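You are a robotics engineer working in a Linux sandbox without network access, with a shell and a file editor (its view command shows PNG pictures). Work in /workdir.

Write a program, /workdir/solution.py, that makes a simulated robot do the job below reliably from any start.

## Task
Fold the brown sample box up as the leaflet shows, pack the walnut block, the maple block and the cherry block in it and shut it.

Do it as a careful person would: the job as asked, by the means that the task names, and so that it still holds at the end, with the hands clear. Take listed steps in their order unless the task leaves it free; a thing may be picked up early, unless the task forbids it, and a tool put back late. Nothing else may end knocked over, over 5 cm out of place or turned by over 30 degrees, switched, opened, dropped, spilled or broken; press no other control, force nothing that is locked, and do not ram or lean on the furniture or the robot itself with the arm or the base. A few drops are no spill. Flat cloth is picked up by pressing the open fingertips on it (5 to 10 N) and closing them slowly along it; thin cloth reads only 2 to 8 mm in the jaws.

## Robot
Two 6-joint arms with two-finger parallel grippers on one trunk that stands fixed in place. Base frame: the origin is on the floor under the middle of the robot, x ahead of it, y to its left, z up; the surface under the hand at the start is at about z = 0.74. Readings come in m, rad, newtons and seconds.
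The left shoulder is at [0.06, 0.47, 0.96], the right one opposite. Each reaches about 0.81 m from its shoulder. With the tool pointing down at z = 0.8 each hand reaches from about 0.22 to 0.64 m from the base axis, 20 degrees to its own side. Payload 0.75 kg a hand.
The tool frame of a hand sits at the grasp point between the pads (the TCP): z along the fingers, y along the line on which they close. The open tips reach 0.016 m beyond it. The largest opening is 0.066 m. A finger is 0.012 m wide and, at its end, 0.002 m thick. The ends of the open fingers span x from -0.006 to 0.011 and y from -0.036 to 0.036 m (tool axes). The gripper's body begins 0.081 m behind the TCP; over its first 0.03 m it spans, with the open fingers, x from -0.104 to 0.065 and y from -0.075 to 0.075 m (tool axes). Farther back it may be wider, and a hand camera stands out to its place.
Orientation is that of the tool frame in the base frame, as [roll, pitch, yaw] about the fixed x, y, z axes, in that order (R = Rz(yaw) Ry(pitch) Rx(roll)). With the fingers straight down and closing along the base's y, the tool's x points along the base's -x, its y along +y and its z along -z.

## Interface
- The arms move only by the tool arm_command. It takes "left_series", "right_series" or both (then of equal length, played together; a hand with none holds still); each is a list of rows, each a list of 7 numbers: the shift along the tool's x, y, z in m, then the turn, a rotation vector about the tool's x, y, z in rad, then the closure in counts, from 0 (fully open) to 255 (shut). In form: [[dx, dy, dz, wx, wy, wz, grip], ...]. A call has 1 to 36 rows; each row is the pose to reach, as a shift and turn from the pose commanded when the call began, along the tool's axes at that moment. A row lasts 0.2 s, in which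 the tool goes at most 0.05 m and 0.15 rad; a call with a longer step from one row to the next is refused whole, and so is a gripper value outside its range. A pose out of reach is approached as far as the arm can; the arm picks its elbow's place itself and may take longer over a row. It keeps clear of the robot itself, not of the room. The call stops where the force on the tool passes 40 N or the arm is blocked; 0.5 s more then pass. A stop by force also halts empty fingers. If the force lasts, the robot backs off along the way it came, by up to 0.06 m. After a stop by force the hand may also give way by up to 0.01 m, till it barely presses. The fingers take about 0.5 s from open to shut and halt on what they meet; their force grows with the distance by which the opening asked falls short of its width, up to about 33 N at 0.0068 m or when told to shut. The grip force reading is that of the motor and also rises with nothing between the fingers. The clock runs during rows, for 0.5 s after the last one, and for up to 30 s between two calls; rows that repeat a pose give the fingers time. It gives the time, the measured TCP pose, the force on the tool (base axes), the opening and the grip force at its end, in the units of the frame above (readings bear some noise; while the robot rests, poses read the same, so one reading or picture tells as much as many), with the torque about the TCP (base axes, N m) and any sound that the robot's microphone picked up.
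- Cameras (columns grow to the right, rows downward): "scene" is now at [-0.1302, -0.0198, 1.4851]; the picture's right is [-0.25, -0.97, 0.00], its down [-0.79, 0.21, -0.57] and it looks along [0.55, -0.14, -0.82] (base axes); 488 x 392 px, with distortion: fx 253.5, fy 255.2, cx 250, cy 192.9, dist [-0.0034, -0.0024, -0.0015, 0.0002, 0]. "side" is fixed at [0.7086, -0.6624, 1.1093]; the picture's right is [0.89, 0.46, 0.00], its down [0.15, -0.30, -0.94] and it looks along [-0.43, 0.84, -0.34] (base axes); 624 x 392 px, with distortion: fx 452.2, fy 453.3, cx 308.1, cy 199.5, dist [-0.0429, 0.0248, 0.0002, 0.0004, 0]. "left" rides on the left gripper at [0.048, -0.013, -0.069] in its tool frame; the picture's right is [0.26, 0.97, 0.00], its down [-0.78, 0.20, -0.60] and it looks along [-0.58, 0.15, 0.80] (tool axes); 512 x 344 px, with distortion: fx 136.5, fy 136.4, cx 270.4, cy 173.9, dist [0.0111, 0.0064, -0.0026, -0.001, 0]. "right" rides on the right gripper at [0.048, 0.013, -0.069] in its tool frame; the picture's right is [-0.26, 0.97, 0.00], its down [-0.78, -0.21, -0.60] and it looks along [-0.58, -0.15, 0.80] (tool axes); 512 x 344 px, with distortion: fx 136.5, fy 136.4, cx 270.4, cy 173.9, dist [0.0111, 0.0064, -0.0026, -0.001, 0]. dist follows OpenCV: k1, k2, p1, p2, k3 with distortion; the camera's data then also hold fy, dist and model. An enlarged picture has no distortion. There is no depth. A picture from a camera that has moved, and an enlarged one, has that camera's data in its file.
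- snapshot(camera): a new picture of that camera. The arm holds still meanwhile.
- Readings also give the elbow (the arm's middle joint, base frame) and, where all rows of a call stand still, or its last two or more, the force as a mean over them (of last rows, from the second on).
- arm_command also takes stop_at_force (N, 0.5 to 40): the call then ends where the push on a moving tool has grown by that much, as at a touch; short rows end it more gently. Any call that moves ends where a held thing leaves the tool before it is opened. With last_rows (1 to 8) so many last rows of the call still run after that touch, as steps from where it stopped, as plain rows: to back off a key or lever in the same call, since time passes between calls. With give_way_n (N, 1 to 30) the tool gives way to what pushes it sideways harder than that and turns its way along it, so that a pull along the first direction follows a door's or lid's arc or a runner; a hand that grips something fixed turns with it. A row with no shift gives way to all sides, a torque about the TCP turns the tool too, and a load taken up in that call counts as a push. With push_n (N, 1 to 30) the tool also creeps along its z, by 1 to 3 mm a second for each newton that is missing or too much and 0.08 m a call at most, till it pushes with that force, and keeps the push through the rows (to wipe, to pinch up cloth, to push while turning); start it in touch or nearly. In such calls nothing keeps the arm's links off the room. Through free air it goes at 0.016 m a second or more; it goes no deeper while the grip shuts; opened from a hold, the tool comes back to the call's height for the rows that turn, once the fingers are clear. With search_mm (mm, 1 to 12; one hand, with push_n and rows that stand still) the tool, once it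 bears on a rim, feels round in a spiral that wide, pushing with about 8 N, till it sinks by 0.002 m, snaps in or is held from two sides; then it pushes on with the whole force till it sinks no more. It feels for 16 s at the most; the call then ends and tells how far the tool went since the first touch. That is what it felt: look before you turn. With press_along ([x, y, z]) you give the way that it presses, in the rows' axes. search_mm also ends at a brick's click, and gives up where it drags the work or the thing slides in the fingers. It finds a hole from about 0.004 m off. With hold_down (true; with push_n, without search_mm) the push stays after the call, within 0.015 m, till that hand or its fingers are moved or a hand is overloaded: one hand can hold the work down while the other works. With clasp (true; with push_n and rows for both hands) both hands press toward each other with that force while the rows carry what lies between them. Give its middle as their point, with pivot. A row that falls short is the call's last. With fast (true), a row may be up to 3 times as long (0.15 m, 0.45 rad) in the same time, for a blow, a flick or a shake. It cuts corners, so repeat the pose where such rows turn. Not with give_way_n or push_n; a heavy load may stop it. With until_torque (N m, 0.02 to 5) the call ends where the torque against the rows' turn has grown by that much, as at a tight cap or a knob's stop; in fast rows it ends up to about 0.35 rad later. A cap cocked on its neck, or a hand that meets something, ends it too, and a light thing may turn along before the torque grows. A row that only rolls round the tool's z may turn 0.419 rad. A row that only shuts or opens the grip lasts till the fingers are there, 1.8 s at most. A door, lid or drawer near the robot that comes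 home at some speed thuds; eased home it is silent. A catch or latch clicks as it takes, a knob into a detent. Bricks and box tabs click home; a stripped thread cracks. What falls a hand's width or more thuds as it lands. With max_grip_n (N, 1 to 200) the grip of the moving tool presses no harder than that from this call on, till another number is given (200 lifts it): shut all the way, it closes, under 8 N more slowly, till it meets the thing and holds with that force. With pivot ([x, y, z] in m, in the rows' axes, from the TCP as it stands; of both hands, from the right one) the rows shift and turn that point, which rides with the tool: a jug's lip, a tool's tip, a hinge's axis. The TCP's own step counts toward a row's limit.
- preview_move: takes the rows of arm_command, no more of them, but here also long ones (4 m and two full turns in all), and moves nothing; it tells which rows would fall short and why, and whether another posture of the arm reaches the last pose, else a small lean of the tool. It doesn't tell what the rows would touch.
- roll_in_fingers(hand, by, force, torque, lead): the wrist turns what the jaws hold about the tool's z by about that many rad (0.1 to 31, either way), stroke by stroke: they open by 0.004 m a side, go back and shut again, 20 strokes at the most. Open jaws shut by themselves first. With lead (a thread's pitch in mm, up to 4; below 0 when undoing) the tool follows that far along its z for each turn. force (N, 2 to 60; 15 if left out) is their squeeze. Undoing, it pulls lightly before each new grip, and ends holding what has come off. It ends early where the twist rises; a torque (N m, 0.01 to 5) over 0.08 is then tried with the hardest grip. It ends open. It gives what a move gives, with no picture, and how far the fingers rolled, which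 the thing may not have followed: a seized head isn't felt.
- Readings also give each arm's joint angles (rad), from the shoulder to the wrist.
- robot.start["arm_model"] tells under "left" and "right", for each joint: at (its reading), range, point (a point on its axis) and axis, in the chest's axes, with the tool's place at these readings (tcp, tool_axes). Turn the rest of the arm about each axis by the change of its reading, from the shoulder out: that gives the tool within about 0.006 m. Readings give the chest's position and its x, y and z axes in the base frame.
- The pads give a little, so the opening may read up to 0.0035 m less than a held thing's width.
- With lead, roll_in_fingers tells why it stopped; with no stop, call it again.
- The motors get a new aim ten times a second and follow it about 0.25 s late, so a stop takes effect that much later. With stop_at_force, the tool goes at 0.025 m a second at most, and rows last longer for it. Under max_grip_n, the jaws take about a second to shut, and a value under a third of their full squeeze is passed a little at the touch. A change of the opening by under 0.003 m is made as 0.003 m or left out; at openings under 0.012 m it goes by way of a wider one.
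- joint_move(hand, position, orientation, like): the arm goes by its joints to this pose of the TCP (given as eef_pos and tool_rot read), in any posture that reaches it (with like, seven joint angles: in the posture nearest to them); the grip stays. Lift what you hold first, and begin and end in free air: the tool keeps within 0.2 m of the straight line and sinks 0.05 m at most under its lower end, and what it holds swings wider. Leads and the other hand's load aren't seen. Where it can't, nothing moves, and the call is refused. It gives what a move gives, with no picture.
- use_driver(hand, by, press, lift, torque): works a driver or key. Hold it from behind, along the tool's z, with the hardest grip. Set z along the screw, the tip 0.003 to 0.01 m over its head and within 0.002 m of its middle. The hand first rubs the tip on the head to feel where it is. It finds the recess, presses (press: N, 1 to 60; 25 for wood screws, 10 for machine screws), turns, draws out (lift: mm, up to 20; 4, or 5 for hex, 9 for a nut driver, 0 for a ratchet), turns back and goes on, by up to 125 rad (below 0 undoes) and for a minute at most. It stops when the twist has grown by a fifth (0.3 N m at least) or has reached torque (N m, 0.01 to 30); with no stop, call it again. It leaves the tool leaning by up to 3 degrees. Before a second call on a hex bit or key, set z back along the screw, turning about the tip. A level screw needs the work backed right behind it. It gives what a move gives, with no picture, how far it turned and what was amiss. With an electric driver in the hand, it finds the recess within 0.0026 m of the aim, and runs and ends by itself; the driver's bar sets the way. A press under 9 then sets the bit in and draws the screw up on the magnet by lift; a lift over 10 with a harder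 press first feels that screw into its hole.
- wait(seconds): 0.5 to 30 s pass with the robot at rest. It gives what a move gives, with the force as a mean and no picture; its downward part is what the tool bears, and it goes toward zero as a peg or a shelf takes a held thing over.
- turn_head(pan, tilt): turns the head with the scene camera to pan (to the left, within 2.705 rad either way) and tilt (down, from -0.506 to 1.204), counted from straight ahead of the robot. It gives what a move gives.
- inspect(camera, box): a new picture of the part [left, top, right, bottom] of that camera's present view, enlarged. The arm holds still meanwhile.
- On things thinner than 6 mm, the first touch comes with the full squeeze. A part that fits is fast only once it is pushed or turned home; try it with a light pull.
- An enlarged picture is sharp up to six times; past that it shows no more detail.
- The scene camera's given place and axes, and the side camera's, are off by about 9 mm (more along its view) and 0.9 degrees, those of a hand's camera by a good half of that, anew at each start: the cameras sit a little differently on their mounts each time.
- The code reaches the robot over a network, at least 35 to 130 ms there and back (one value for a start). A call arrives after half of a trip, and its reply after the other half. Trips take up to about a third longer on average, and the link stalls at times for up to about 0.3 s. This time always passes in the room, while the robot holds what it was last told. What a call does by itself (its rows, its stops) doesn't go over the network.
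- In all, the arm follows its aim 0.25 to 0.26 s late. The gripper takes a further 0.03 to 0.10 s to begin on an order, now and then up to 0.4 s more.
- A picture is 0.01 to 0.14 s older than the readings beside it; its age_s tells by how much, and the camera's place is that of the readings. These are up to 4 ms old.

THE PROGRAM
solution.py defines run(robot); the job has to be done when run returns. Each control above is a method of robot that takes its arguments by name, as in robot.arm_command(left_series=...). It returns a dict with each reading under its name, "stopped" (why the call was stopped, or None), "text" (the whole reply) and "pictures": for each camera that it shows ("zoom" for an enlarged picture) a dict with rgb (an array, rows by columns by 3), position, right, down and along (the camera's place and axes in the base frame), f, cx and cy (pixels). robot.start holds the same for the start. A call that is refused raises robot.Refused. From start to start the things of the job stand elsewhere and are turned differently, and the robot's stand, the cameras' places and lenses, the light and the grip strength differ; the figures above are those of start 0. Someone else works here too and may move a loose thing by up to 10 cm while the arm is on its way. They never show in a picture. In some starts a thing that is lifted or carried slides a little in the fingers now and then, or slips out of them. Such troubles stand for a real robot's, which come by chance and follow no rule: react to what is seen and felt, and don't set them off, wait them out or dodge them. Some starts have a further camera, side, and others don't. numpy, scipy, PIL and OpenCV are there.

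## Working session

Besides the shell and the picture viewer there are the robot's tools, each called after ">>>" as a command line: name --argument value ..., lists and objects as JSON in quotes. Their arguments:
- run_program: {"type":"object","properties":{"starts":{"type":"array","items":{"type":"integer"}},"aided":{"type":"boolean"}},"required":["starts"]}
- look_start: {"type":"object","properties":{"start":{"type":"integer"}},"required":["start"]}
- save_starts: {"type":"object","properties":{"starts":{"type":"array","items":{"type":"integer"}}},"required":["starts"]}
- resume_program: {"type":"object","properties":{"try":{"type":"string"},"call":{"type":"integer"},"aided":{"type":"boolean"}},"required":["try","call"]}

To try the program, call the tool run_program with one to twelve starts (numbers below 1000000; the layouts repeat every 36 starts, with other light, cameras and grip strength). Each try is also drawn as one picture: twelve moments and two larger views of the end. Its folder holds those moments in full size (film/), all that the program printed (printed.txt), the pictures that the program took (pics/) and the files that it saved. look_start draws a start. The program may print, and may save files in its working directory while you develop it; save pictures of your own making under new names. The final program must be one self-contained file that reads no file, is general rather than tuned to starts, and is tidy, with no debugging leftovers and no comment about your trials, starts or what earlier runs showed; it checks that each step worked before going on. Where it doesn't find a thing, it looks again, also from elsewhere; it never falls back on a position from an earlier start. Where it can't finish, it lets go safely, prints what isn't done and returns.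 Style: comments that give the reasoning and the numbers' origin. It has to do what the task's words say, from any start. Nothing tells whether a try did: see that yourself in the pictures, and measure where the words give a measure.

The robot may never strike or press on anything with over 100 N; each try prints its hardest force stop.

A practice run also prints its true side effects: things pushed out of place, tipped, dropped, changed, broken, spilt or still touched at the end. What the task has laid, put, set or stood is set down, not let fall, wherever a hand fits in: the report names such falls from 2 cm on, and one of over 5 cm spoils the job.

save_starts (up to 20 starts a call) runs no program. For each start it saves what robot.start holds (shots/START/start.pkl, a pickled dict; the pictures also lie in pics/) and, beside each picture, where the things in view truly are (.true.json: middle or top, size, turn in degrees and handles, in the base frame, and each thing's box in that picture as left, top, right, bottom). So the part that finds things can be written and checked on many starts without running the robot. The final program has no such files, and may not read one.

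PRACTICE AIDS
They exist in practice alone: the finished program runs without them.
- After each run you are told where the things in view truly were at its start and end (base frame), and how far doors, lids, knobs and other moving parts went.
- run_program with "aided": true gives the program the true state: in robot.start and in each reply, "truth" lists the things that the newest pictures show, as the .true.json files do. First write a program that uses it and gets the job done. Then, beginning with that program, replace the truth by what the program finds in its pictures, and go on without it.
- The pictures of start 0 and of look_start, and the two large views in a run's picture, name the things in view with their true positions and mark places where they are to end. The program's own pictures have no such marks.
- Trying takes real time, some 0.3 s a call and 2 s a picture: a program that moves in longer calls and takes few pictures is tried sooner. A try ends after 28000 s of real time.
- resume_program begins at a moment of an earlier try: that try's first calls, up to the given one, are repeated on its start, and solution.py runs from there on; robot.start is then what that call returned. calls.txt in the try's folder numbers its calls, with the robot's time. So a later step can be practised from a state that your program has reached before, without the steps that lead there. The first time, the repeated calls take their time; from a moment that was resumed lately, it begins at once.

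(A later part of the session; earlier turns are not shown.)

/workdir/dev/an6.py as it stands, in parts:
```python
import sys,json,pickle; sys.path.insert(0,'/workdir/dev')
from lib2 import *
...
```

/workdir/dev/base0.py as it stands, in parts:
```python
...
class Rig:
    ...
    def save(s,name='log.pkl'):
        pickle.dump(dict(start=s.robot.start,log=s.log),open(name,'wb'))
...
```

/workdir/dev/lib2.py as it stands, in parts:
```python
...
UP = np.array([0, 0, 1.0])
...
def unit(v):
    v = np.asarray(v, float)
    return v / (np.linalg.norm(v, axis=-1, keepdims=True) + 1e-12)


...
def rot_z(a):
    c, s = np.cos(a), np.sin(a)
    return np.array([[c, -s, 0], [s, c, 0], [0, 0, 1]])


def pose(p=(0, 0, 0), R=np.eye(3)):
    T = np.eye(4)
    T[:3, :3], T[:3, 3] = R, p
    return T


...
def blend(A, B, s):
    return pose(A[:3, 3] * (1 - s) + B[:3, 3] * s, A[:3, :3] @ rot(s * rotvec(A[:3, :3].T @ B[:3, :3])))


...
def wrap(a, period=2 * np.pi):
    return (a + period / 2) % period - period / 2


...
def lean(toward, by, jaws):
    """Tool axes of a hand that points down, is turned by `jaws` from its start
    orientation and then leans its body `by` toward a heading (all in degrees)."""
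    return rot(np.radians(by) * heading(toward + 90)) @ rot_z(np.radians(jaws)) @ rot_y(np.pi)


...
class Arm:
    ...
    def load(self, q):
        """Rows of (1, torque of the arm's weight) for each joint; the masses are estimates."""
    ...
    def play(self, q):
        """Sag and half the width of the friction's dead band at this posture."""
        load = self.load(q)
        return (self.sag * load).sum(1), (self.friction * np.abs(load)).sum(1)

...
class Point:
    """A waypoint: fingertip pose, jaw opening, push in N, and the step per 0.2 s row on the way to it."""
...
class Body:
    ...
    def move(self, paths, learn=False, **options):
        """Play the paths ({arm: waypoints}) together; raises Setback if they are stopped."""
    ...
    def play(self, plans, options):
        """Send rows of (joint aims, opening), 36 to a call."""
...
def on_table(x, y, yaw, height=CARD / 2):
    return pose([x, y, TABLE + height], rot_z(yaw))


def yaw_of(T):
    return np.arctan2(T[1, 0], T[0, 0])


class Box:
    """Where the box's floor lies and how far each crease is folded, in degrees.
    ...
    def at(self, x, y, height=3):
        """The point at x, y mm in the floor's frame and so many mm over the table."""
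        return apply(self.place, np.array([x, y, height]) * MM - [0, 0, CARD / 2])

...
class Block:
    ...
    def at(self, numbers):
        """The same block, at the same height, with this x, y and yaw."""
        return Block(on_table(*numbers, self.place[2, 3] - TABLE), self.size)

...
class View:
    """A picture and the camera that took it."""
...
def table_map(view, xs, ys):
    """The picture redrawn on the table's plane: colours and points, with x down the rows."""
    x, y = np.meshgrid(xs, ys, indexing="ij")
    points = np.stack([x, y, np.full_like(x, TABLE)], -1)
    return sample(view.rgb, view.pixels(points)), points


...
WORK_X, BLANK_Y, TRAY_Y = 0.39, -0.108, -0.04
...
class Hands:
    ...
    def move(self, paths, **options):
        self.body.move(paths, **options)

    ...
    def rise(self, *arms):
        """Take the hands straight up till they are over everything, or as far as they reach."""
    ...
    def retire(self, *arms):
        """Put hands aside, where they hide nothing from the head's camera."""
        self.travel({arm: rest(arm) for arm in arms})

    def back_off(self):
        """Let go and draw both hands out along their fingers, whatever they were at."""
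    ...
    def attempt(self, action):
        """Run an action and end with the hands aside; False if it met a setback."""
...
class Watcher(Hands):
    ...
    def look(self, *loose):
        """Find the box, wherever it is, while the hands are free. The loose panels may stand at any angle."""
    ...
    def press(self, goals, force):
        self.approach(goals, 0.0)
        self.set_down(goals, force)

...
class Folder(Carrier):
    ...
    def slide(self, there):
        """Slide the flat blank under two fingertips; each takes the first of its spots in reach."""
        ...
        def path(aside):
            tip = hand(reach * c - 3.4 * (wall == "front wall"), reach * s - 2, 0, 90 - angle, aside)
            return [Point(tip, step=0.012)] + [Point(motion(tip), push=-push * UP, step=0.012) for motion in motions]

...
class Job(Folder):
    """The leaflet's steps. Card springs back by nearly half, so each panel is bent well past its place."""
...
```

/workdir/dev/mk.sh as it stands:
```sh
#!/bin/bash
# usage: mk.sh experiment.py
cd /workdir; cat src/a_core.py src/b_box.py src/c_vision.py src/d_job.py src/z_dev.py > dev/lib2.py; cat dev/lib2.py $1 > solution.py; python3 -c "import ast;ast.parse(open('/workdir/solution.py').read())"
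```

View /workdir/m.png

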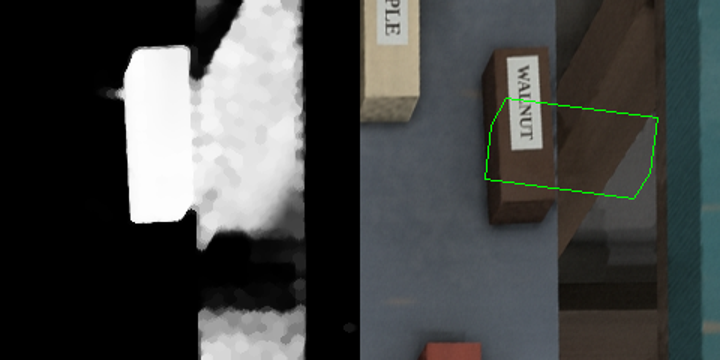

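```bash
cd /workdir && cat > dev/an7.py <<'E'
import sys,json,pickle,glob; sys.path.insert(0,'/workdir/dev')
from lib2 import *
from PIL import Image
def pic(f):
    d=json.load(open(f[:-4]+'.json')); d['rgb']=np.array(Image.open(f).convert('RGB')); return d
def edge(view,side):
    ys = side*np.arange(0.28, 0.55, 0.005)
    colours = np.log(table_map(view, np.arange(0.28, 0.56, 0.005), ys)[0] + 5)
    steps = np.median(np.abs(colours[:, 3:] - colours[:, :-3]).max(-1), 0)
    return ys[np.argmax(np.r_[steps > 0.12, True]) + 2]
ims=[]
for d in sorted(glob.glob('runs/06[012]_*')):
    f=sorted(glob.glob(d+'/pics/*_scene.png'))[-1]; v=View(pic(f)); e=[edge(v,s) for s in(-1,1)]
    im=table_map(v,np.arange(0.9,0.2,-0.005),np.arange(0.75,-0.75,-0.005))[0].astype(np.uint8).copy()
    for y in e: c=int(round((0.75-y)/0.005)); cv2.line(im,(c,40),(c,70),(255,255,0))
    cv2.putText(im,d[-2:],(130,135),0,0.5,(255,255,0)); ims.append(im[:140,:300])
Image.fromarray(np.vstack([np.hstack(ims[k:k+5]) for k in range(0,30,5)])).save('m.png')
E
python3 dev/an7.py
```

```text
(no output)
```

View /workdir/m.png

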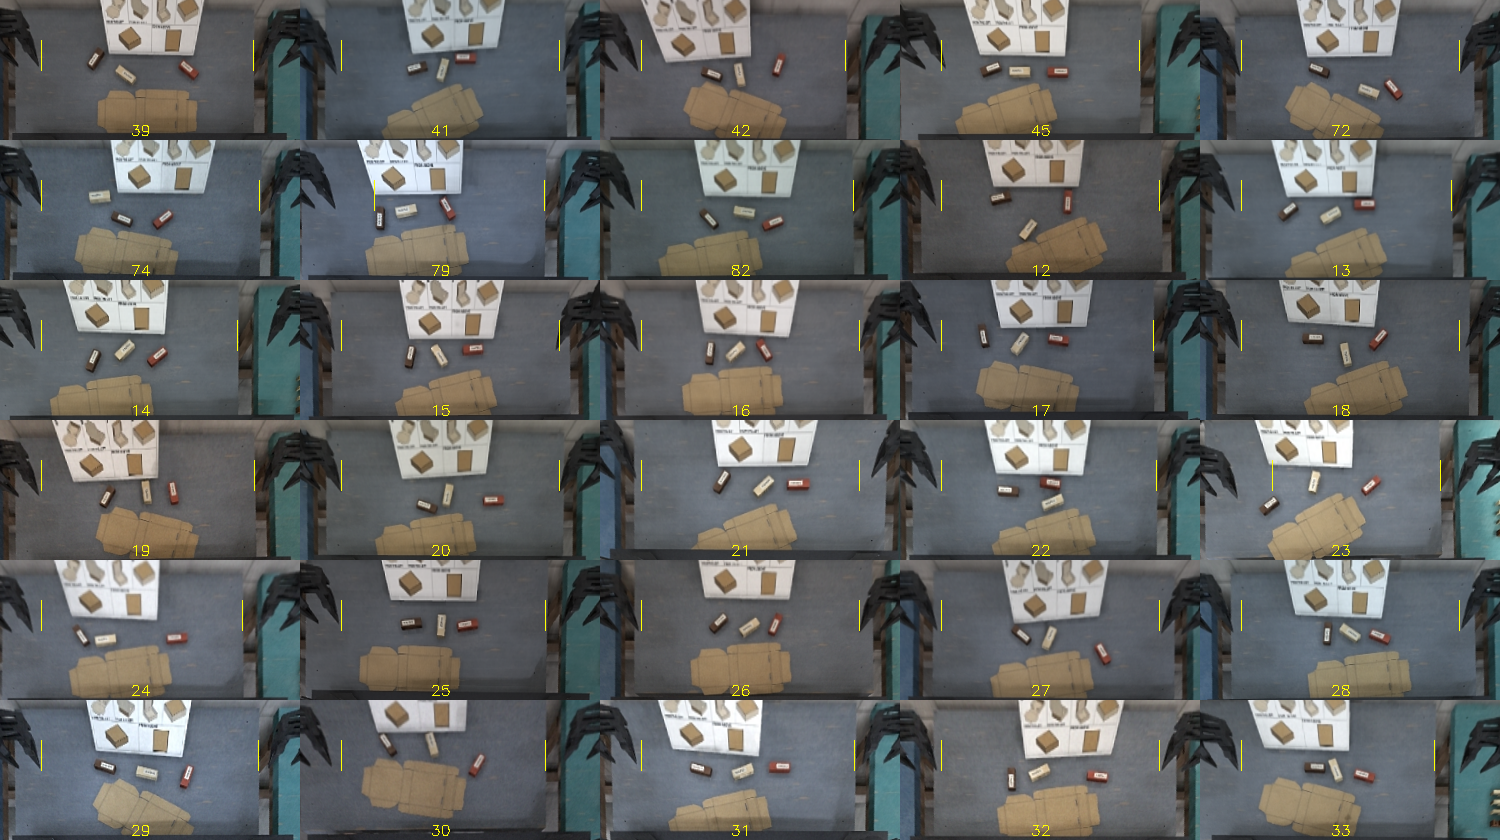

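```bash
cd /workdir && grep MARK runs/063_start29/out.txt runs/063_start3[03]/out.txt | tr '\n' ';'; cat > dev/x2.py <<'E'
def trial(s,spots,forces,step,by,jaws=90,lean_by=15):
    pivot=s.box.at(0,230); M=pose(pivot)@pose(R=rot_z(np.radians(by)))@pose(-pivot); there=Box(M@s.box.place); before=s.box
    paths={a:[pose(b.at(*sp,5),lean(-90*a.sign,lean_by,jaws*a.sign)) for b in(s.box,there)] for a,sp in zip(s.arms,spots)}
    F=dict(zip(s.arms,forces))
    s.press({a:t[0] for a,t in paths.items()},min(forces))
    ways={a:(t[1]-t[0])[:3,3] for a,t in paths.items()}; L=max(np.linalg.norm(w) for w in ways.values())
    s.move({a:[Point(blend(*paths[a],k),push=F[a]*(0.4*unit(ways[a])-UP),step=1) for k in np.linspace(0,1,int(L/step)+3)] for a in paths})
    s.rise(*s.arms); s.retire(*s.arms); Job.look(s)
    got=np.degrees(wrap(yaw_of(s.box.place)-yaw_of(before.place)))
    print('TRIAL',spots,forces,step,jaws,lean_by,'by %.1f share %.2f'%(by,got/by),'pivot moved %.0f'%(np.linalg.norm(s.box.at(0,230)-pivot)*1e3)); return got
def exp(s):
    s.attempt(lambda:s.slide(Box(on_table(WORK_X+0.02,BLANK_Y,0)))); s.look()
    near,far=((0,220),(0,-50)),((0,295),(0,-155))
    for v in [dict(spots=far,forces=(4,10),step=0.006),dict(spots=near,forces=(10,10),step=0.006),dict(spots=near,forces=(4,10),step=0.006),dict(spots=far,forces=(10,10),step=0.006),dict(spots=near,forces=(4,10),step=0.014),dict(spots=near,forces=(4,18),step=0.006),dict(spots=near,forces=(4,4),step=0.006),dict(spots=near,forces=(4,10),step=0.006,jaws=0)]:
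        try:
            trial(s,by=10,**v)
            if np.degrees(yaw_of(s.box.place))>-6: trial(s,by=-10,**v)
        except Setback as e: print('TRIAL',e); s.back_off(); s.retire(*s.arms); s.look()
def run(robot):
    play(robot,[exp],('063_start29','clear_table'),quiet=True)
E
dev/mk.sh dev/x2.py
```

```text
runs/063_start29/out.txt:MARK begin 42 t 58;runs/063_start29/out.txt:MARK clear_table 128 t 167;runs/063_start29/out.txt:MARK end 218 t 249;runs/063_start30/out.txt:MARK begin 42 t 58;runs/063_start30/out.txt:MARK clear_table 158 t 212;runs/063_start30/out.txt:MARK far_side 234 t 357;runs/063_start30/out.txt:MARK end 234 t 357;runs/063_start33/out.txt:MARK begin 42 t 58;runs/063_start33/out.txt:MARK clear_table 132 t 185;runs/063_start33/out.txt:MARK far_side 207 t 331;runs/063_start33/out.txt:MARK end 207 t 331;
```

```bash
cd /workdir && ls && ls dev src && wc -l src/*.py && cat dev/x2.py && cat dev/mk.sh
```

```text
dev
m.png
m2.png
pics
runs
shots
solution.py
src
start0
dev:
an1.py
an2.py
an3.py
an4.py
an5.py
an6.py
an7.py
b0.py
base0.py
cal_exp.py
col.py
d_job_042.py
dry.py
e1.py
e2.py
e3.py
e4.py
e5.py
e6.py
e7.py
e8.py
e9.py
ev2.py
ev_block.py
ev_box.py
ev_seq.py
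exp_base.py
fake.py
final_061.py
flat0.py
kin0.py
lg.py
lib1.py
lib2.py
mk.sh
mont.py
o.sh
old_vision0.py
prim.py
rect.py
rp.py
s2.py
sh_block.py
sh_fit.py
src_058
src_060
sub.py
sum.py
t_all.py
tk.py
tr.py
tw.py
unused.py
vis.py
x1.py
x2.py
x3.py

src:
a_core.py
b_box.py
c_vision.py
d_job.py
z_dev.py
   387 src/a_core.py
   196 src/b_box.py
   414 src/c_vision.py
  1032 src/d_job.py
   133 src/z_dev.py
  2162 total
def trial(s,spots,forces,step,by,jaws=90,lean_by=15):
    pivot=s.box.at(0,230); M=pose(pivot)@pose(R=rot_z(np.radians(by)))@pose(-pivot); there=Box(M@s.box.place); before=s.box
    paths={a:[pose(b.at(*sp,5),lean(-90*a.sign,lean_by,jaws*a.sign)) for b in(s.box,there)] for a,sp in zip(s.arms,spots)}
    F=dict(zip(s.arms,forces))
    s.press({a:t[0] for a,t in paths.items()},min(forces))
    ways={a:(t[1]-t[0])[:3,3] for a,t in paths.items()}; L=max(np.linalg.norm(w) for w in ways.values())
    s.move({a:[Point(blend(*paths[a],k),push=F[a]*(0.4*unit(ways[a])-UP),step=1) for k in np.linspace(0,1,int(L/step)+3)] for a in paths})
    s.rise(*s.arms); s.retire(*s.arms); Job.look(s)
    got=np.degrees(wrap(yaw_of(s.box.place)-yaw_of(before.place)))
    print('TRIAL',spots,forces,step,jaws,lean_by,'by %.1f share %.2f'%(by,got/by),'pivot moved %.0f'%(np.linalg.norm(s.box.at(0,230)-pivot)*1e3)); return got
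def exp(s):
    s.attempt(lambda:s.slide(Box(on_table(WORK_X+0.02,BLANK_Y,0)))); s.look()
    near,far=((0,220),(0,-50)),((0,295),(0,-155))
    for v in [dict(spots=far,forces=(4,10),step=0.006),dict(spots=near,forces=(10,10),step=0.006),dict(spots=near,forces=(4,10),step=0.006),dict(spots=far,forces=(10,10),step=0.006),dict(spots=near,forces=(4,10),step=0.014),dict(spots=near,forces=(4,18),step=0.006),dict(spots=near,forces=(4,4),step=0.006),dict(spots=near,forces=(4,10),step=0.006,jaws=0)]:
        try:
            trial(s,by=10,**v)
            if np.degrees(yaw_of(s.box.place))>-6: trial(s,by=-10,**v)
        except Setback as e: print('TRIAL',e); s.back_off(); s.retire(*s.arms); s.look()
def run(robot):
    play(robot,[exp],('063_start29','clear_table'),quiet=True)
#!/bin/bash
# usage: mk.sh experiment.py
cd /workdir; cat src/a_core.py src/b_box.py src/c_vision.py src/d_job.py src/z_dev.py > dev/lib2.py; cat dev/lib2.py $1 > solution.py; python3 -c "import ast;ast.parse(open('/workdir/solution.py').read())"
```

```bash
cd /workdir && cat src/a_core.py src/b_box.py
```

```text
"""Fold the sample box as its leaflet shows, pack the three blocks and shut it.

The flat blank has a known shape, so pictures of it first calibrate both arms and all cameras. The blocks are put
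aside and the blank is slid to where both hands reach all of it. Then the leaflet's folds follow: sides, ears, front
wall, inner wall with its tabs, back wall, wings and flap. Last, the blocks are set inside and the lid is tucked in.

Card that lies flat gives a finger no hold, and folded card springs back. So a panel is first pinned to the table while
the rest of the box is raised, which leaves it standing a little; then it is pushed well past its place. After each
action a model of the box is fitted to a new picture, and the action is repeated until its result is seen.

Lengths are in metres, but places on the box, and the folds' geometry, are in mm and degrees.
"Near" and "far" are as seen from the robot; the box's front is on the robot's right, its lid on the left.
"""

import contextlib
import functools
import itertools
import re

import cv2
import numpy as np
from scipy.optimize import least_squares
from scipy.spatial import ConvexHull, cKDTree
from scipy.spatial.transform import Rotation

MM = 1e-3
TABLE = 0.74  # the table's height, as given
UP = np.array([0, 0, 1.0])


class Setback(Exception):
    """Something unforeseen has happened; the step can be begun again."""


class Trouble(Exception):
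    """A step has failed and cannot be put right."""


# ---------------------------------------------------------------- geometry

def unit(v):
    v = np.asarray(v, float)
    return v / (np.linalg.norm(v, axis=-1, keepdims=True) + 1e-12)


def rot(vector):
    return cv2.Rodrigues(np.asarray(vector, float))[0]


def rotvec(R):
    return Rotation.from_matrix(R).as_rotvec()


def rot_y(a):
    c, s = np.cos(a), np.sin(a)
    return np.array([[c, 0, s], [0, 1, 0], [-s, 0, c]])


def rot_z(a):
    c, s = np.cos(a), np.sin(a)
    return np.array([[c, -s, 0], [s, c, 0], [0, 0, 1]])


def pose(p=(0, 0, 0), R=np.eye(3)):
    T = np.eye(4)
    T[:3, :3], T[:3, 3] = R, p
    return T


def inverse(T):
    return pose(-T[:3, :3].T @ T[:3, 3], T[:3, :3].T)


def twist(x):
    return pose(x[:3], rot(x[3:]))


def untwist(T):
    return np.r_[T[:3, 3], rotvec(T[:3, :3])]


def apply(T, points):
    return np.asarray(points) @ T[:3, :3].T + T[:3, 3]


def moved(T, shift):
    return pose(T[:3, 3] + shift, T[:3, :3])


def blend(A, B, s):
    return pose(A[:3, 3] * (1 - s) + B[:3, 3] * s, A[:3, :3] @ rot(s * rotvec(A[:3, :3].T @ B[:3, :3])))


def apart(A, B):
    """Distance and angle between two poses."""
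    return np.linalg.norm(A[:3, 3] - B[:3, 3]), np.linalg.norm(rotvec(A[:3, :3].T @ B[:3, :3]))


def wrap(a, period=2 * np.pi):
    return (a + period / 2) % period - period / 2


def heading(degrees):
    return np.array([np.cos(np.radians(degrees)), np.sin(np.radians(degrees)), 0])


def lean(toward, by, jaws):
    """Tool axes of a hand that points down, is turned by `jaws` from its start
    orientation and then leans its body `by` toward a heading (all in degrees)."""
    return rot(np.radians(by) * heading(toward + 90)) @ rot_z(np.radians(jaws)) @ rot_y(np.pi)


# ---------------------------------------------------------------- the arms

# Link lengths and joint ranges are those of robot.start["arm_model"].
UPPER_ARM, FOREARM, WRIST_TO_TCP = np.array([0.0596, 0, 0.3]), 0.3, 0.1998
JOINT_LOW = np.array([-3.054, -1.815, 0.035, -3.054, -1.833, -3.054])
JOINT_HIGH = np.array([3.054, 1.222, 3.107, 3.054, 2.199, 3.054])
# All plans place the middle of the fingertips, which lies here in the tool frame.
TIP = pose([0.0025, 0, 0.016])
# Shut jaws read 0 mm, and 2 mm on a single card.
OPEN, EMPTY = 0.066, 0.0008
# N m per rad of the joints' servos, from their sag under the arm's weight.
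STIFFNESS = np.array([210, 280, 350, 80, 100, 30])


def cuboid(*spans):
    """Corners of a box that is given by its three spans in mm."""
    return np.array(list(itertools.product(*spans))) * MM


# The deck that carries the arms juts out over the table (measured in the head's and the hands' pictures).
DECK = cuboid((-300, 175), (-700, 700), (780, 835))


def finger_hull(side, width):
    """Corners of a finger in the tip frame, from its profile in the hand camera's pictures."""
    profile = ((0, 6, 0, 2), (16, 11.5, 0, 8), (56, 25, 4, 23), (73, 30, 6, 25), (97, 17, 6, 25))
    return np.array([[x * half * MM, side * (width / 2 + y * MM), -back * MM]
                     for back, half, inner, outer in profile for x in (-1, 1) for y in (inner, outer)])


def hand_hulls(width):
    """Convex parts of a hand in the tip frame: fingers, palm, the two cameras and the wrist."""
    return [finger_hull(1, width), finger_hull(-1, width), cuboid((-20, 20), (-80, 80), (-125, -97)),
            cuboid((0, 66), (-30, 30), (-125, -72)), cuboid((-106, 0), (-24, 24), (-170, -115)),
            cuboid((-40, 40), (-40, 40), (-215, -125))]


class Arm:
    """One arm: its kinematics, its calibration and a model of its soft joints."""

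    def __init__(self, name):
        self.name = name
        self.sign = -1 if name == "left" else 1
        self.shoulder = np.array([0.06, -0.47 * self.sign, 0.96])
        self.offsets, self.shift, self.mount = np.zeros(6), np.zeros(3), np.eye(4)
        self.q = self.aim = self.goal = None
        self.width = self.opening = OPEN
        # A joint comes to rest short of its aim by sag + friction * (way it moved).
        # Both grow with the load: columns are 1 and the weight's torque.
        self.sag = np.array([[0, 0], [6, 2.8], [6, 0], [0, 6], [0, 10], [0, 0]]) * 1e-3
        self.friction = np.array([[2.5, 0], [12.5, 1], [9, 0], [5, 0], [5, 0], [3, 0]]) * 1e-3
        self.rests, self.unsure = [], False

    def chain(self, q):
        """TCP pose, Jacobian and (shoulder, elbow, wrist) of the ideal arm."""
        s = self.sign
        R0 = rot_z(s * q[0])
        R1 = R0 @ rot_y(q[1])
        R2 = R1 @ rot_y(q[2])
        R4 = R2 @ rot_z(s * q[3]) @ rot_y(q[4])
        R5 = R4 @ rot_z(s * q[5])
        elbow = self.shoulder + R1 @ UPPER_ARM
        wrist = elbow + R2[:, 2] * FOREARM
        tcp = wrist + R5[:, 2] * WRIST_TO_TCP
        axes = np.array([s * R0[:, 2], R1[:, 1], R2[:, 1], s * R2[:, 2], R4[:, 1], s * R5[:, 2]])
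        points = np.array([self.shoulder, self.shoulder, elbow, wrist, wrist, wrist])
        return pose(tcp, R5), np.vstack([np.cross(axes, tcp - points).T, axes.T]), points[1:4]

    def tip(self, q=None):
        """Where the fingertips truly are at these joint readings."""
        return moved(self.chain((self.q if q is None else q) + self.offsets)[0], self.shift) @ TIP

    def hulls(self):
        """Convex shapes that enclose the arm where it is."""
        shoulder, elbow, wrist = self.chain(self.q + self.offsets)[2]
        link = cuboid(*[(-45, 45)] * 3)
        return [apply(self.tip(), hull) for hull in hand_hulls(self.width)] + [
            np.vstack([link + elbow, link + end]) for end in (shoulder, wrist)]

    def joints_for(self, tip, near=None):
        """The joint readings that put the fingertips there, or None if there are none."""
        T = moved(tip, -self.shift) @ inverse(TIP)
        wrist = T[:3, 3] - WRIST_TO_TCP * T[:3, 2] - self.shoulder
        out, upper = np.hypot(*wrist[:2]), np.linalg.norm(UPPER_ARM)
        cosine = (wrist @ wrist - upper ** 2 - FOREARM ** 2) / (2 * upper * FOREARM)
        if abs(cosine) > 1:
            return None
        swing, bend, crank = np.arctan2(wrist[1], wrist[0]), np.arccos(cosine), np.arctan2(*UPPER_ARM[::2])
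        rise = np.arctan2(out, wrist[2]) - np.arctan2(FOREARM * np.sin(bend), upper + FOREARM * cosine)
        M = (rot_z(swing) @ rot_y(rise + bend)).T @ T[:3, :3]
        s = self.sign
        options = [np.array([s * swing, rise - crank, bend + crank, s * np.arctan2(f * M[1, 2], f * M[0, 2]),
                             f * np.arccos(np.clip(M[2, 2], -1, 1)), s * np.arctan2(f * M[2, 1], -f * M[2, 0])])
                   - self.offsets for f in (1, -1)]
        q = options[0] if near is None else min(options, key=lambda o: np.abs(o - near).sum())
        return q if (q > JOINT_LOW + 0.03).all() and (q < JOINT_HIGH - 0.03).all() else None

    def load(self, q):
        """Rows of (1, torque of the arm's weight) for each joint; the masses are estimates."""
        T, J, (shoulder, elbow, wrist) = self.chain(q)
        masses = np.array([0.8, 0.73, 0.11, 0.6])
        centres = np.array([shoulder + 0.7 * (elbow - shoulder), elbow + 0.63 * (wrist - elbow),
                            wrist + 0.04 * T[:3, 2], wrist + 0.11 * T[:3, 2] - 0.015 * T[:3, 0]])
        torque = np.zeros(6)
        for j, (point, first) in enumerate([(shoulder, 0), (elbow, 1), (wrist, 2), (wrist, 2), (wrist, 3)], 1):
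            torque[j] = J[3:, j] @ np.cross(masses[first:] @ (centres[first:] - point), [0, 0, -9.81])
        return np.column_stack([np.ones(6), torque])

    def play(self, q):
        """Sag and half the width of the friction's dead band at this posture."""
        load = self.load(q)
        return (self.sag * load).sum(1), (self.friction * np.abs(load)).sum(1)

    def learn(self, way):
        """Take in where the joints came to rest after a free move, and refit sag and friction."""
        self.rests.append((self.q - self.aim, way, self.load(self.q)))
        errors, ways, loads = (np.array(x) for x in zip(*self.rests[-40:]))
        for j in range(6):
            rows = np.abs(ways[:, j]) > 0.99
            load, w = loads[rows, j], ways[rows, j]
            left = errors[rows, j] - load @ self.sag[j] + w * (np.abs(load) @ self.friction[j])
            A = np.column_stack([np.ones(len(w)), -w])
            change = np.linalg.solve(A.T @ A + 1.5 * np.eye(2), A.T @ left)
            self.sag[j, 0] += change[0]
            self.friction[j, 0] = max(self.friction[j, 0] + change[1], 1e-3)

    def read(self, reply):
        q = np.delete(reply[self.name + "_joint angles"], 2)
        T, J, _ = self.chain(q)
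        # The position is read ten times as finely as the angles, so it refines them.
        self.q = q + np.linalg.pinv(J[:3]) @ (reply[self.name + "_eef_pos"] - T[:3, 3])
        self.width = reply[self.name + "_gripper_width"]
        self.force = np.array(reply[self.name + "_ft_force"])

    def aims(self, postures, pushes):
        """The aims that take the joints through these postures, pushing with these forces."""
        way, last, aims = self.way, self.planned, []
        for q, push in zip(postures, pushes):
            # A joint counts as having turned round after 3 mrad; less would only chatter.
            way = np.clip(way + (q - last) / 0.0015, -1, 1)
            sag, friction = self.play(q)
            torque = self.chain(q)[1][:3].T @ push
            aims.append(np.clip(q - sag + friction * way + torque / STIFFNESS, JOINT_LOW + 0.004, JOINT_HIGH - 0.004))
            last = q
        return aims, way


def rest(arm):
    """A hand's place aside: high over the table and outside the head's view of the work."""
    return pose([0.32, -0.40 * arm.sign, 1.0], lean(0, 0, 0))


class Point:
    """A waypoint: fingertip pose, jaw opening, push in N, and the step per 0.2 s row on the way to it."""

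    def __init__(self, tip, opening=None, push=(0, 0, 0), step=0.02, dwell=0, by_joints=False):
        self.tip, self.opening, self.push = tip, opening, np.array(push, float)
        self.step, self.dwell, self.by_joints = step, dwell, by_joints


class Body:
    """The robot's two arms, moved along waypoints in true coordinates."""

    def __init__(self, robot):
        self.robot = robot
        self.left, self.right = self.arms = Arm("left"), Arm("right")
        self.heard = ""
        self.read(robot.start)
        for arm in self.arms:
            self.take_up(arm)

    def read(self, reply):
        self.reply = reply
        for arm in self.arms:
            arm.read(reply)

    @staticmethod
    def rows(arm, points):
        """Posture, opening and push for each row of a path that begins where the arm is."""
        q, opening, push, rows = arm.planned, arm.opening, arm.push, []
        for point in points:
            start, q_start = arm.tip(q), q
            distance, angle = apart(start, point.tip)
            # Turning about the tips swings the wrist, 0.2 m up, so it counts as a way too.
            count = max(distance / point.step, angle / min(0.11, point.step / 0.1), 1)
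            if point.by_joints:
                q_end = arm.joints_for(point.tip)
                if q_end is None:
                    raise Setback(f"the {arm.name} hand cannot reach {point.tip[:3, 3].round(3)}")
                count = max(count, np.abs(q_end - q).max() / 0.13)
            count = int(np.ceil(count))
            new_opening = opening if point.opening is None else point.opening
            for s in np.arange(1, count + 1) / count:
                if point.by_joints:
                    new = q_start + s * (q_end - q_start)
                else:
                    new = arm.joints_for(blend(start, point.tip, s), q)
                if new is None or np.abs(new - q).max() > 1:
                    raise Setback(f"the {arm.name} hand cannot go straight to {point.tip[:3, 3].round(3)}")
                q = new
                rows.append((q, opening + s * (new_opening - opening), push + s * (point.push - push)))
            opening, push = new_opening, point.push
            rows += rows[-1:] * point.dwell
        return rows

    def move(self, paths, learn=False, **options):
        """Play the paths ({arm: waypoints}) together; raises Setback if they are stopped."""
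        plans = {}
        for arm, rows in {arm: self.rows(arm, points) for arm, points in paths.items()}.items():
            postures, openings, pushes = zip(*rows)
            aims, arm.way = arm.aims(postures, pushes)
            plans[arm], arm.push, arm.planned = list(zip(aims, openings)), pushes[-1], postures[-1]
        self.play(plans, options)
        for arm in plans if learn else ():
            # Sag and friction leave a few mm; a greater miss means that the robot's aim is not what is thought here.
            if apart(arm.tip(), arm.tip(arm.planned))[0] > 0.012:
                arm.unsure = True
            if not arm.unsure:
                arm.learn(arm.way)

    @staticmethod
    def split(arm, plan):
        """Crossing the dead band may make a row longer than the allowed 0.05 m and 0.15 rad; such rows are split."""
        rows, last = [], arm.aim
        for aim, opening in plan:
            distance, angle = apart(arm.chain(last)[0], arm.chain(aim)[0])
            parts = int(max(distance / 0.047, angle / 0.14)) + 1
            rows += [(last + (aim - last) * (k + 1) / parts, opening) for k in range(parts)]
            last = aim
        return rows

    def play(self, plans, options):
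        """Send rows of (joint aims, opening), 36 to a call."""
        plans = {arm: self.split(arm, plan) for arm, plan in plans.items()}
        length = max(map(len, plans.values()))
        plans = {arm: (plan + plan[-1:] * length)[:length] for arm, plan in plans.items()}
        for first in range(0, length, 36):
            gripping = [arm.name for arm in self.arms if arm.opening == 0 and arm.width > EMPTY]
            series = {}
            for arm, plan in plans.items():
                back = inverse(arm.chain(arm.aim)[0])
                series[arm.name + "_series"] = [
                    untwist(back @ arm.chain(aim)[0]).tolist() + [int(round(255 * (1 - opening / OPEN)))]
                    for aim, opening in plan[first:first + 36]]
                arm.aim, arm.opening = plan[:first + 36][-1]
            self.read(self.robot.arm_command(**series, **options))
            self.heard += self.reply["text"]
            stopped = self.reply["stopped"] or ("out of reach" in self.reply["text"] and "out of reach")
            if not stopped:
                continue
            # The robot takes card that touches both fingers for held, and stops when it comes free.
            loss = re.search(r"row (\d+) \((\w+) hand\): the held thing left", stopped)
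            if loss and loss[2] not in gripping:
                row = min(first + int(loss[1]), length - 1)
                remaining = {arm: plans[arm][row:] if arm in plans else [(arm.aim, arm.opening)] for arm in self.arms}
                for arm in self.arms:
                    arm.aim, arm.unsure = arm.q.copy(), True
                return self.play(remaining, options)
            for arm in self.arms:
                self.take_up(arm)
                arm.unsure = True
            raise Setback(stopped)

    def take_up(self, arm):
        """After a stop the robot aims both hands at the poses it measured."""
        arm.aim, arm.planned, arm.push, arm.way = arm.q.copy(), arm.q.copy(), np.zeros(3), np.zeros(6)

    def fix_aim(self, arm, tip):
        """Go by joint_move, the one absolute command, after which the arm's aim is known exactly."""
        q = arm.joints_for(tip)
        T = arm.chain(q)[0]
        self.read(self.robot.joint_move(hand=arm.name, position=T[:3, 3].tolist(), like=np.insert(q, 2, 0).tolist(),
                                        orientation=Rotation.from_matrix(T[:3, :3]).as_euler("xyz").tolist()))
        self.take_up(arm)
        arm.aim, arm.unsure = q, False


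# ---------------------------------------------------------------- the box

CARD = 3 * MM


def mirrored(half):
    return half + [(-x, y) for x, y in half[::-1]]


def cut():
    """The flat blank as measured in enlarged pictures: for each panel its parent, a point of its
    crease, the heading from there across the panel, and its corners. In mm from the middle
    of the floor, with y toward the lid. Creases lie at half the card's thickness."""
    panels = {
        "floor": (None, (0, 0), 0, mirrored([(81.5, -81.5), (81.5, 81.5)])),
        "front wall": ("floor", (0, -81.5), -90, mirrored([(82.5, -126.5), (82.5, -81.5)])),
        "wall top": ("front wall", (0, -126.5), -90, mirrored([(78.6, -133.3), (78.6, -126.5)])),
        "inner wall": ("wall top", (0, -133.3), -90, mirrored([(76, -176.1), (78.3, -133.3)])),
        "back wall": ("floor", (0, 81.5), 90, mirrored([(82.5, 81.5), (82.5, 126.5)])),
        "lid": ("back wall", (0, 126.5), 90, mirrored([(77.8, 126.5), (77.8, 279.2)])),
        "flap": ("lid", (0, 279.2), 90, mirrored([(72.7, 279.2), (61.2, 316)]))}
    far = {
        "side": ("floor", (81.5, 0), 0, [(81.5, -78.6), (126.6, -78.6), (126.6, 78.6), (81.5, 78.6)]),
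        "front ear": ("side", (104.5, -78.3), -90,
                      [(84.2, -136.7), (114.8, -136.7), (124.7, -116.9), (124.7, -78.3), (84.2, -78.3)]),
        "back ear": ("side", (104.5, 78.3), 90,
                     [(84.2, 78.3), (124.7, 78.3), (124.7, 110.3), (114.8, 130.6), (84.2, 130.6)]),
        "wing": ("lid", (77, 215), 0, [(77, 133.3), (84.2, 134.4), (92.3, 139.8), (102.2, 151.5),
                                       (114.4, 172.4), (114.4, 258.4), (77, 272.4)])}
    for name, (parent, (x, y), out, corners) in far.items():
        panels["far " + name] = ("far " + parent if parent in far else parent, (x, y), out, corners)
        panels["near " + name] = ("near " + parent if parent in far else parent, (-x, y), 180 - out,
                                  [(-a, b) for a, b in corners[::-1]])
    return panels


PANELS = cut()
FLAT = {name: pose(np.r_[point, 0] * MM, rot_z(np.radians(out))) for name, (_, point, out, _) in PANELS.items()}
CORNERS = {name: apply(inverse(FLAT[name]), np.c_[panel[3], np.zeros(len(panel[3]))] * MM)
           for name, panel in PANELS.items()}
LID = ("lid", "flap", "far wing", "near wing")
DEPTH = {name: corners[:, 0].max() / MM for name, corners in CORNERS.items()}
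CREASES = list(PANELS)[1:]
HINGES = {name: inverse(FLAT[PANELS[name][0]]) @ FLAT[name] for name in CREASES}
MIDDLE = {name: np.r_[corners.mean(0), 1] for name, corners in CORNERS.items()}
SLABS = {name: np.array([corners - CARD / 2 * UP, corners + CARD / 2 * UP]) for name, corners in CORNERS.items()}


def grid(low, high, step=0.01):
    """Points that cover a rectangle in the xy plane."""
    x, y = np.meshgrid(*(np.linspace(a, b, int((b - a) / step) + 2) for a, b in zip(low[:2], high[:2])))
    return np.column_stack([x.ravel(), y.ravel(), 0 * x.ravel()])


GRIDS = {name: grid(corners.min(0), corners.max(0)) for name, corners in CORNERS.items()}


def cut_edges(name):
    """A panel's edges that are no creases, each as the number of its second corner and its outward normal."""
    creases = [np.eye(4)] + [HINGES[child] for child in CREASES if PANELS[child][0] == name]
    corners = CORNERS[name]
    return [(k, np.cross(unit(corners[k] - corners[k - 1]), UP)[:2]) for k in range(len(corners))
            if all(np.abs(apply(inverse(crease), corners[[k - 1, k]])[:, 0]).max() > MM for crease in creases)]


CUT_EDGES = {name: cut_edges(name) for name in PANELS}


def on_table(x, y, yaw, height=CARD / 2):
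    return pose([x, y, TABLE + height], rot_z(yaw))


def yaw_of(T):
    return np.arctan2(T[1, 0], T[0, 0])


class Box:
    """Where the box's floor lies and how far each crease is folded, in degrees.
    The box is so light that it tips up when another panel, its `base`, is pinned to the table."""

    def __init__(self, place, angles=(), base="floor"):
        self.place, self.base = place, base
        self.angles = {**dict.fromkeys(CREASES, 0.0), **dict(angles)}

    def of(self, numbers):
        """The box on the same base with this x, y, yaw and these angles."""
        return Box(on_table(*numbers[:3]), zip(CREASES, numbers[3:]), self.base)

    def numbers(self):
        return np.r_[self.place[:2, 3], yaw_of(self.place), [self.angles[name] for name in CREASES]]

    def frames(self):
        """Each panel's frame: on its crease, with x across the panel and z toward the box's inside."""
        frames = {"floor": np.eye(4)}
        for name in CREASES:
            frames[name] = frames[PANELS[name][0]] @ HINGES[name] @ pose(R=rot_y(-np.radians(self.angles[name])))
        floor = self.place @ FLAT[self.base] @ inverse(frames[self.base])
        return {name: floor @ frame for name, frame in frames.items()}

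    def panel(self, name):
        return self.frames()[name]

    def crease(self, name):
        """The frame that a panel would have if it were not folded."""
        return self.panel(PANELS[name][0]) @ HINGES[name]

    def corners(self, name):
        return apply(self.panel(name), CORNERS[name])

    def surface(self):
        """Points that cover all panels."""
        return np.vstack([apply(frame, GRIDS[name]) for name, frame in self.frames().items()])

    def at(self, x, y, height=3):
        """The point at x, y mm in the floor's frame and so many mm over the table."""
        return apply(self.place, np.array([x, y, height]) * MM - [0, 0, CARD / 2])

    def lid_ajar(self):
        """Degrees by which the lid is short of lying level over the box."""
        return 180 - self.angles["back wall"] - self.angles["lid"]

    def away_from(self, other):
        """How far the ends of the blank lie from the other's."""
        return max(np.linalg.norm(self.at(0, y) - other.at(0, y)) for y in (-130, 270))


def cos_sin(degrees):
    return np.cos(np.radians(degrees)), np.sin(np.radians(degrees))


def turn(crease, degrees):
    """The motion that folds by so many degrees about a crease."""
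    return crease @ pose(R=rot_y(-np.radians(degrees))) @ inverse(crease)


def set_after(peak):
    """The angle at which a crease stays after it was bent to `peak` degrees (measured on this card)."""
    return 0.58 * peak - 7


def across(crease, u, z, width, tilt=0, aside=0, flip=1):
    """Fingertip pose with the jaws closing across a crease. The low corner of the outer finger's
    end lies at (u, z) mm from the crease. The hand leans outward by `tilt` degrees and toward
    the crease's y by `aside`; `flip` says whether the tool's y points outward."""
    c, s = cos_sin(tilt)
    out, down = np.array([c, 0, -s]), np.array([-s, 0, -c])
    R = rot(-np.radians(aside) * out) @ np.column_stack([np.cross(flip * out, down), flip * out, down])
    corner = width / 2 * out + 6 * np.clip(aside / 5, -1, 1) * np.sign(R[1, 0]) * R[:, 0]
    return crease @ pose((np.array([u, 0, z]) - corner) * MM, R)


def outline(place, half):
    """The x and y of points that cover a rectangle about a frame's origin."""
    return apply(place, grid(-np.array(half), half))[:, :2]


def footprint(place):
    """The x and y of points that cover the flat blank."""
    return Box(place).surface()[:, :2]


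def gap(a, b):
    return cKDTree(a).query(b)[0].min() if len(a) else np.inf


BLOCKS = ("walnut", "maple", "cherry")
# The blocks' size, as measured in enlarged pictures.
LYING, ON_EDGE = np.array([100, 36, 18]) * MM, np.array([100, 18, 36]) * MM
CUBE = np.array(list(itertools.product((-0.5, 0.5), repeat=3)))


class Block:
    """A block's middle and turn, and its length, width and height as it lies."""

    def __init__(self, place, size=LYING):
        self.place, self.size = place, size

    def at(self, numbers):
        """The same block, at the same height, with this x, y and yaw."""
        return Block(on_table(*numbers, self.place[2, 3] - TABLE), self.size)

    def on_edge(self):
        return Block(moved(self.place, UP * (ON_EDGE[2] - self.size[2]) / 2), ON_EDGE)

    def covers(self, other):
        """Whether their footprints share more than an error of measurement explains."""
        local = apply(inverse(self.place), np.insert(other.footprint(), 2, 0, 1))
        return (np.abs(local[:, :2]) < self.size[:2] / 2 - 0.005).all(1).any()

    def corners(self):
        return apply(self.place, CUBE * self.size)

    def footprint(self):
        return outline(self.place, self.size / 2)
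```

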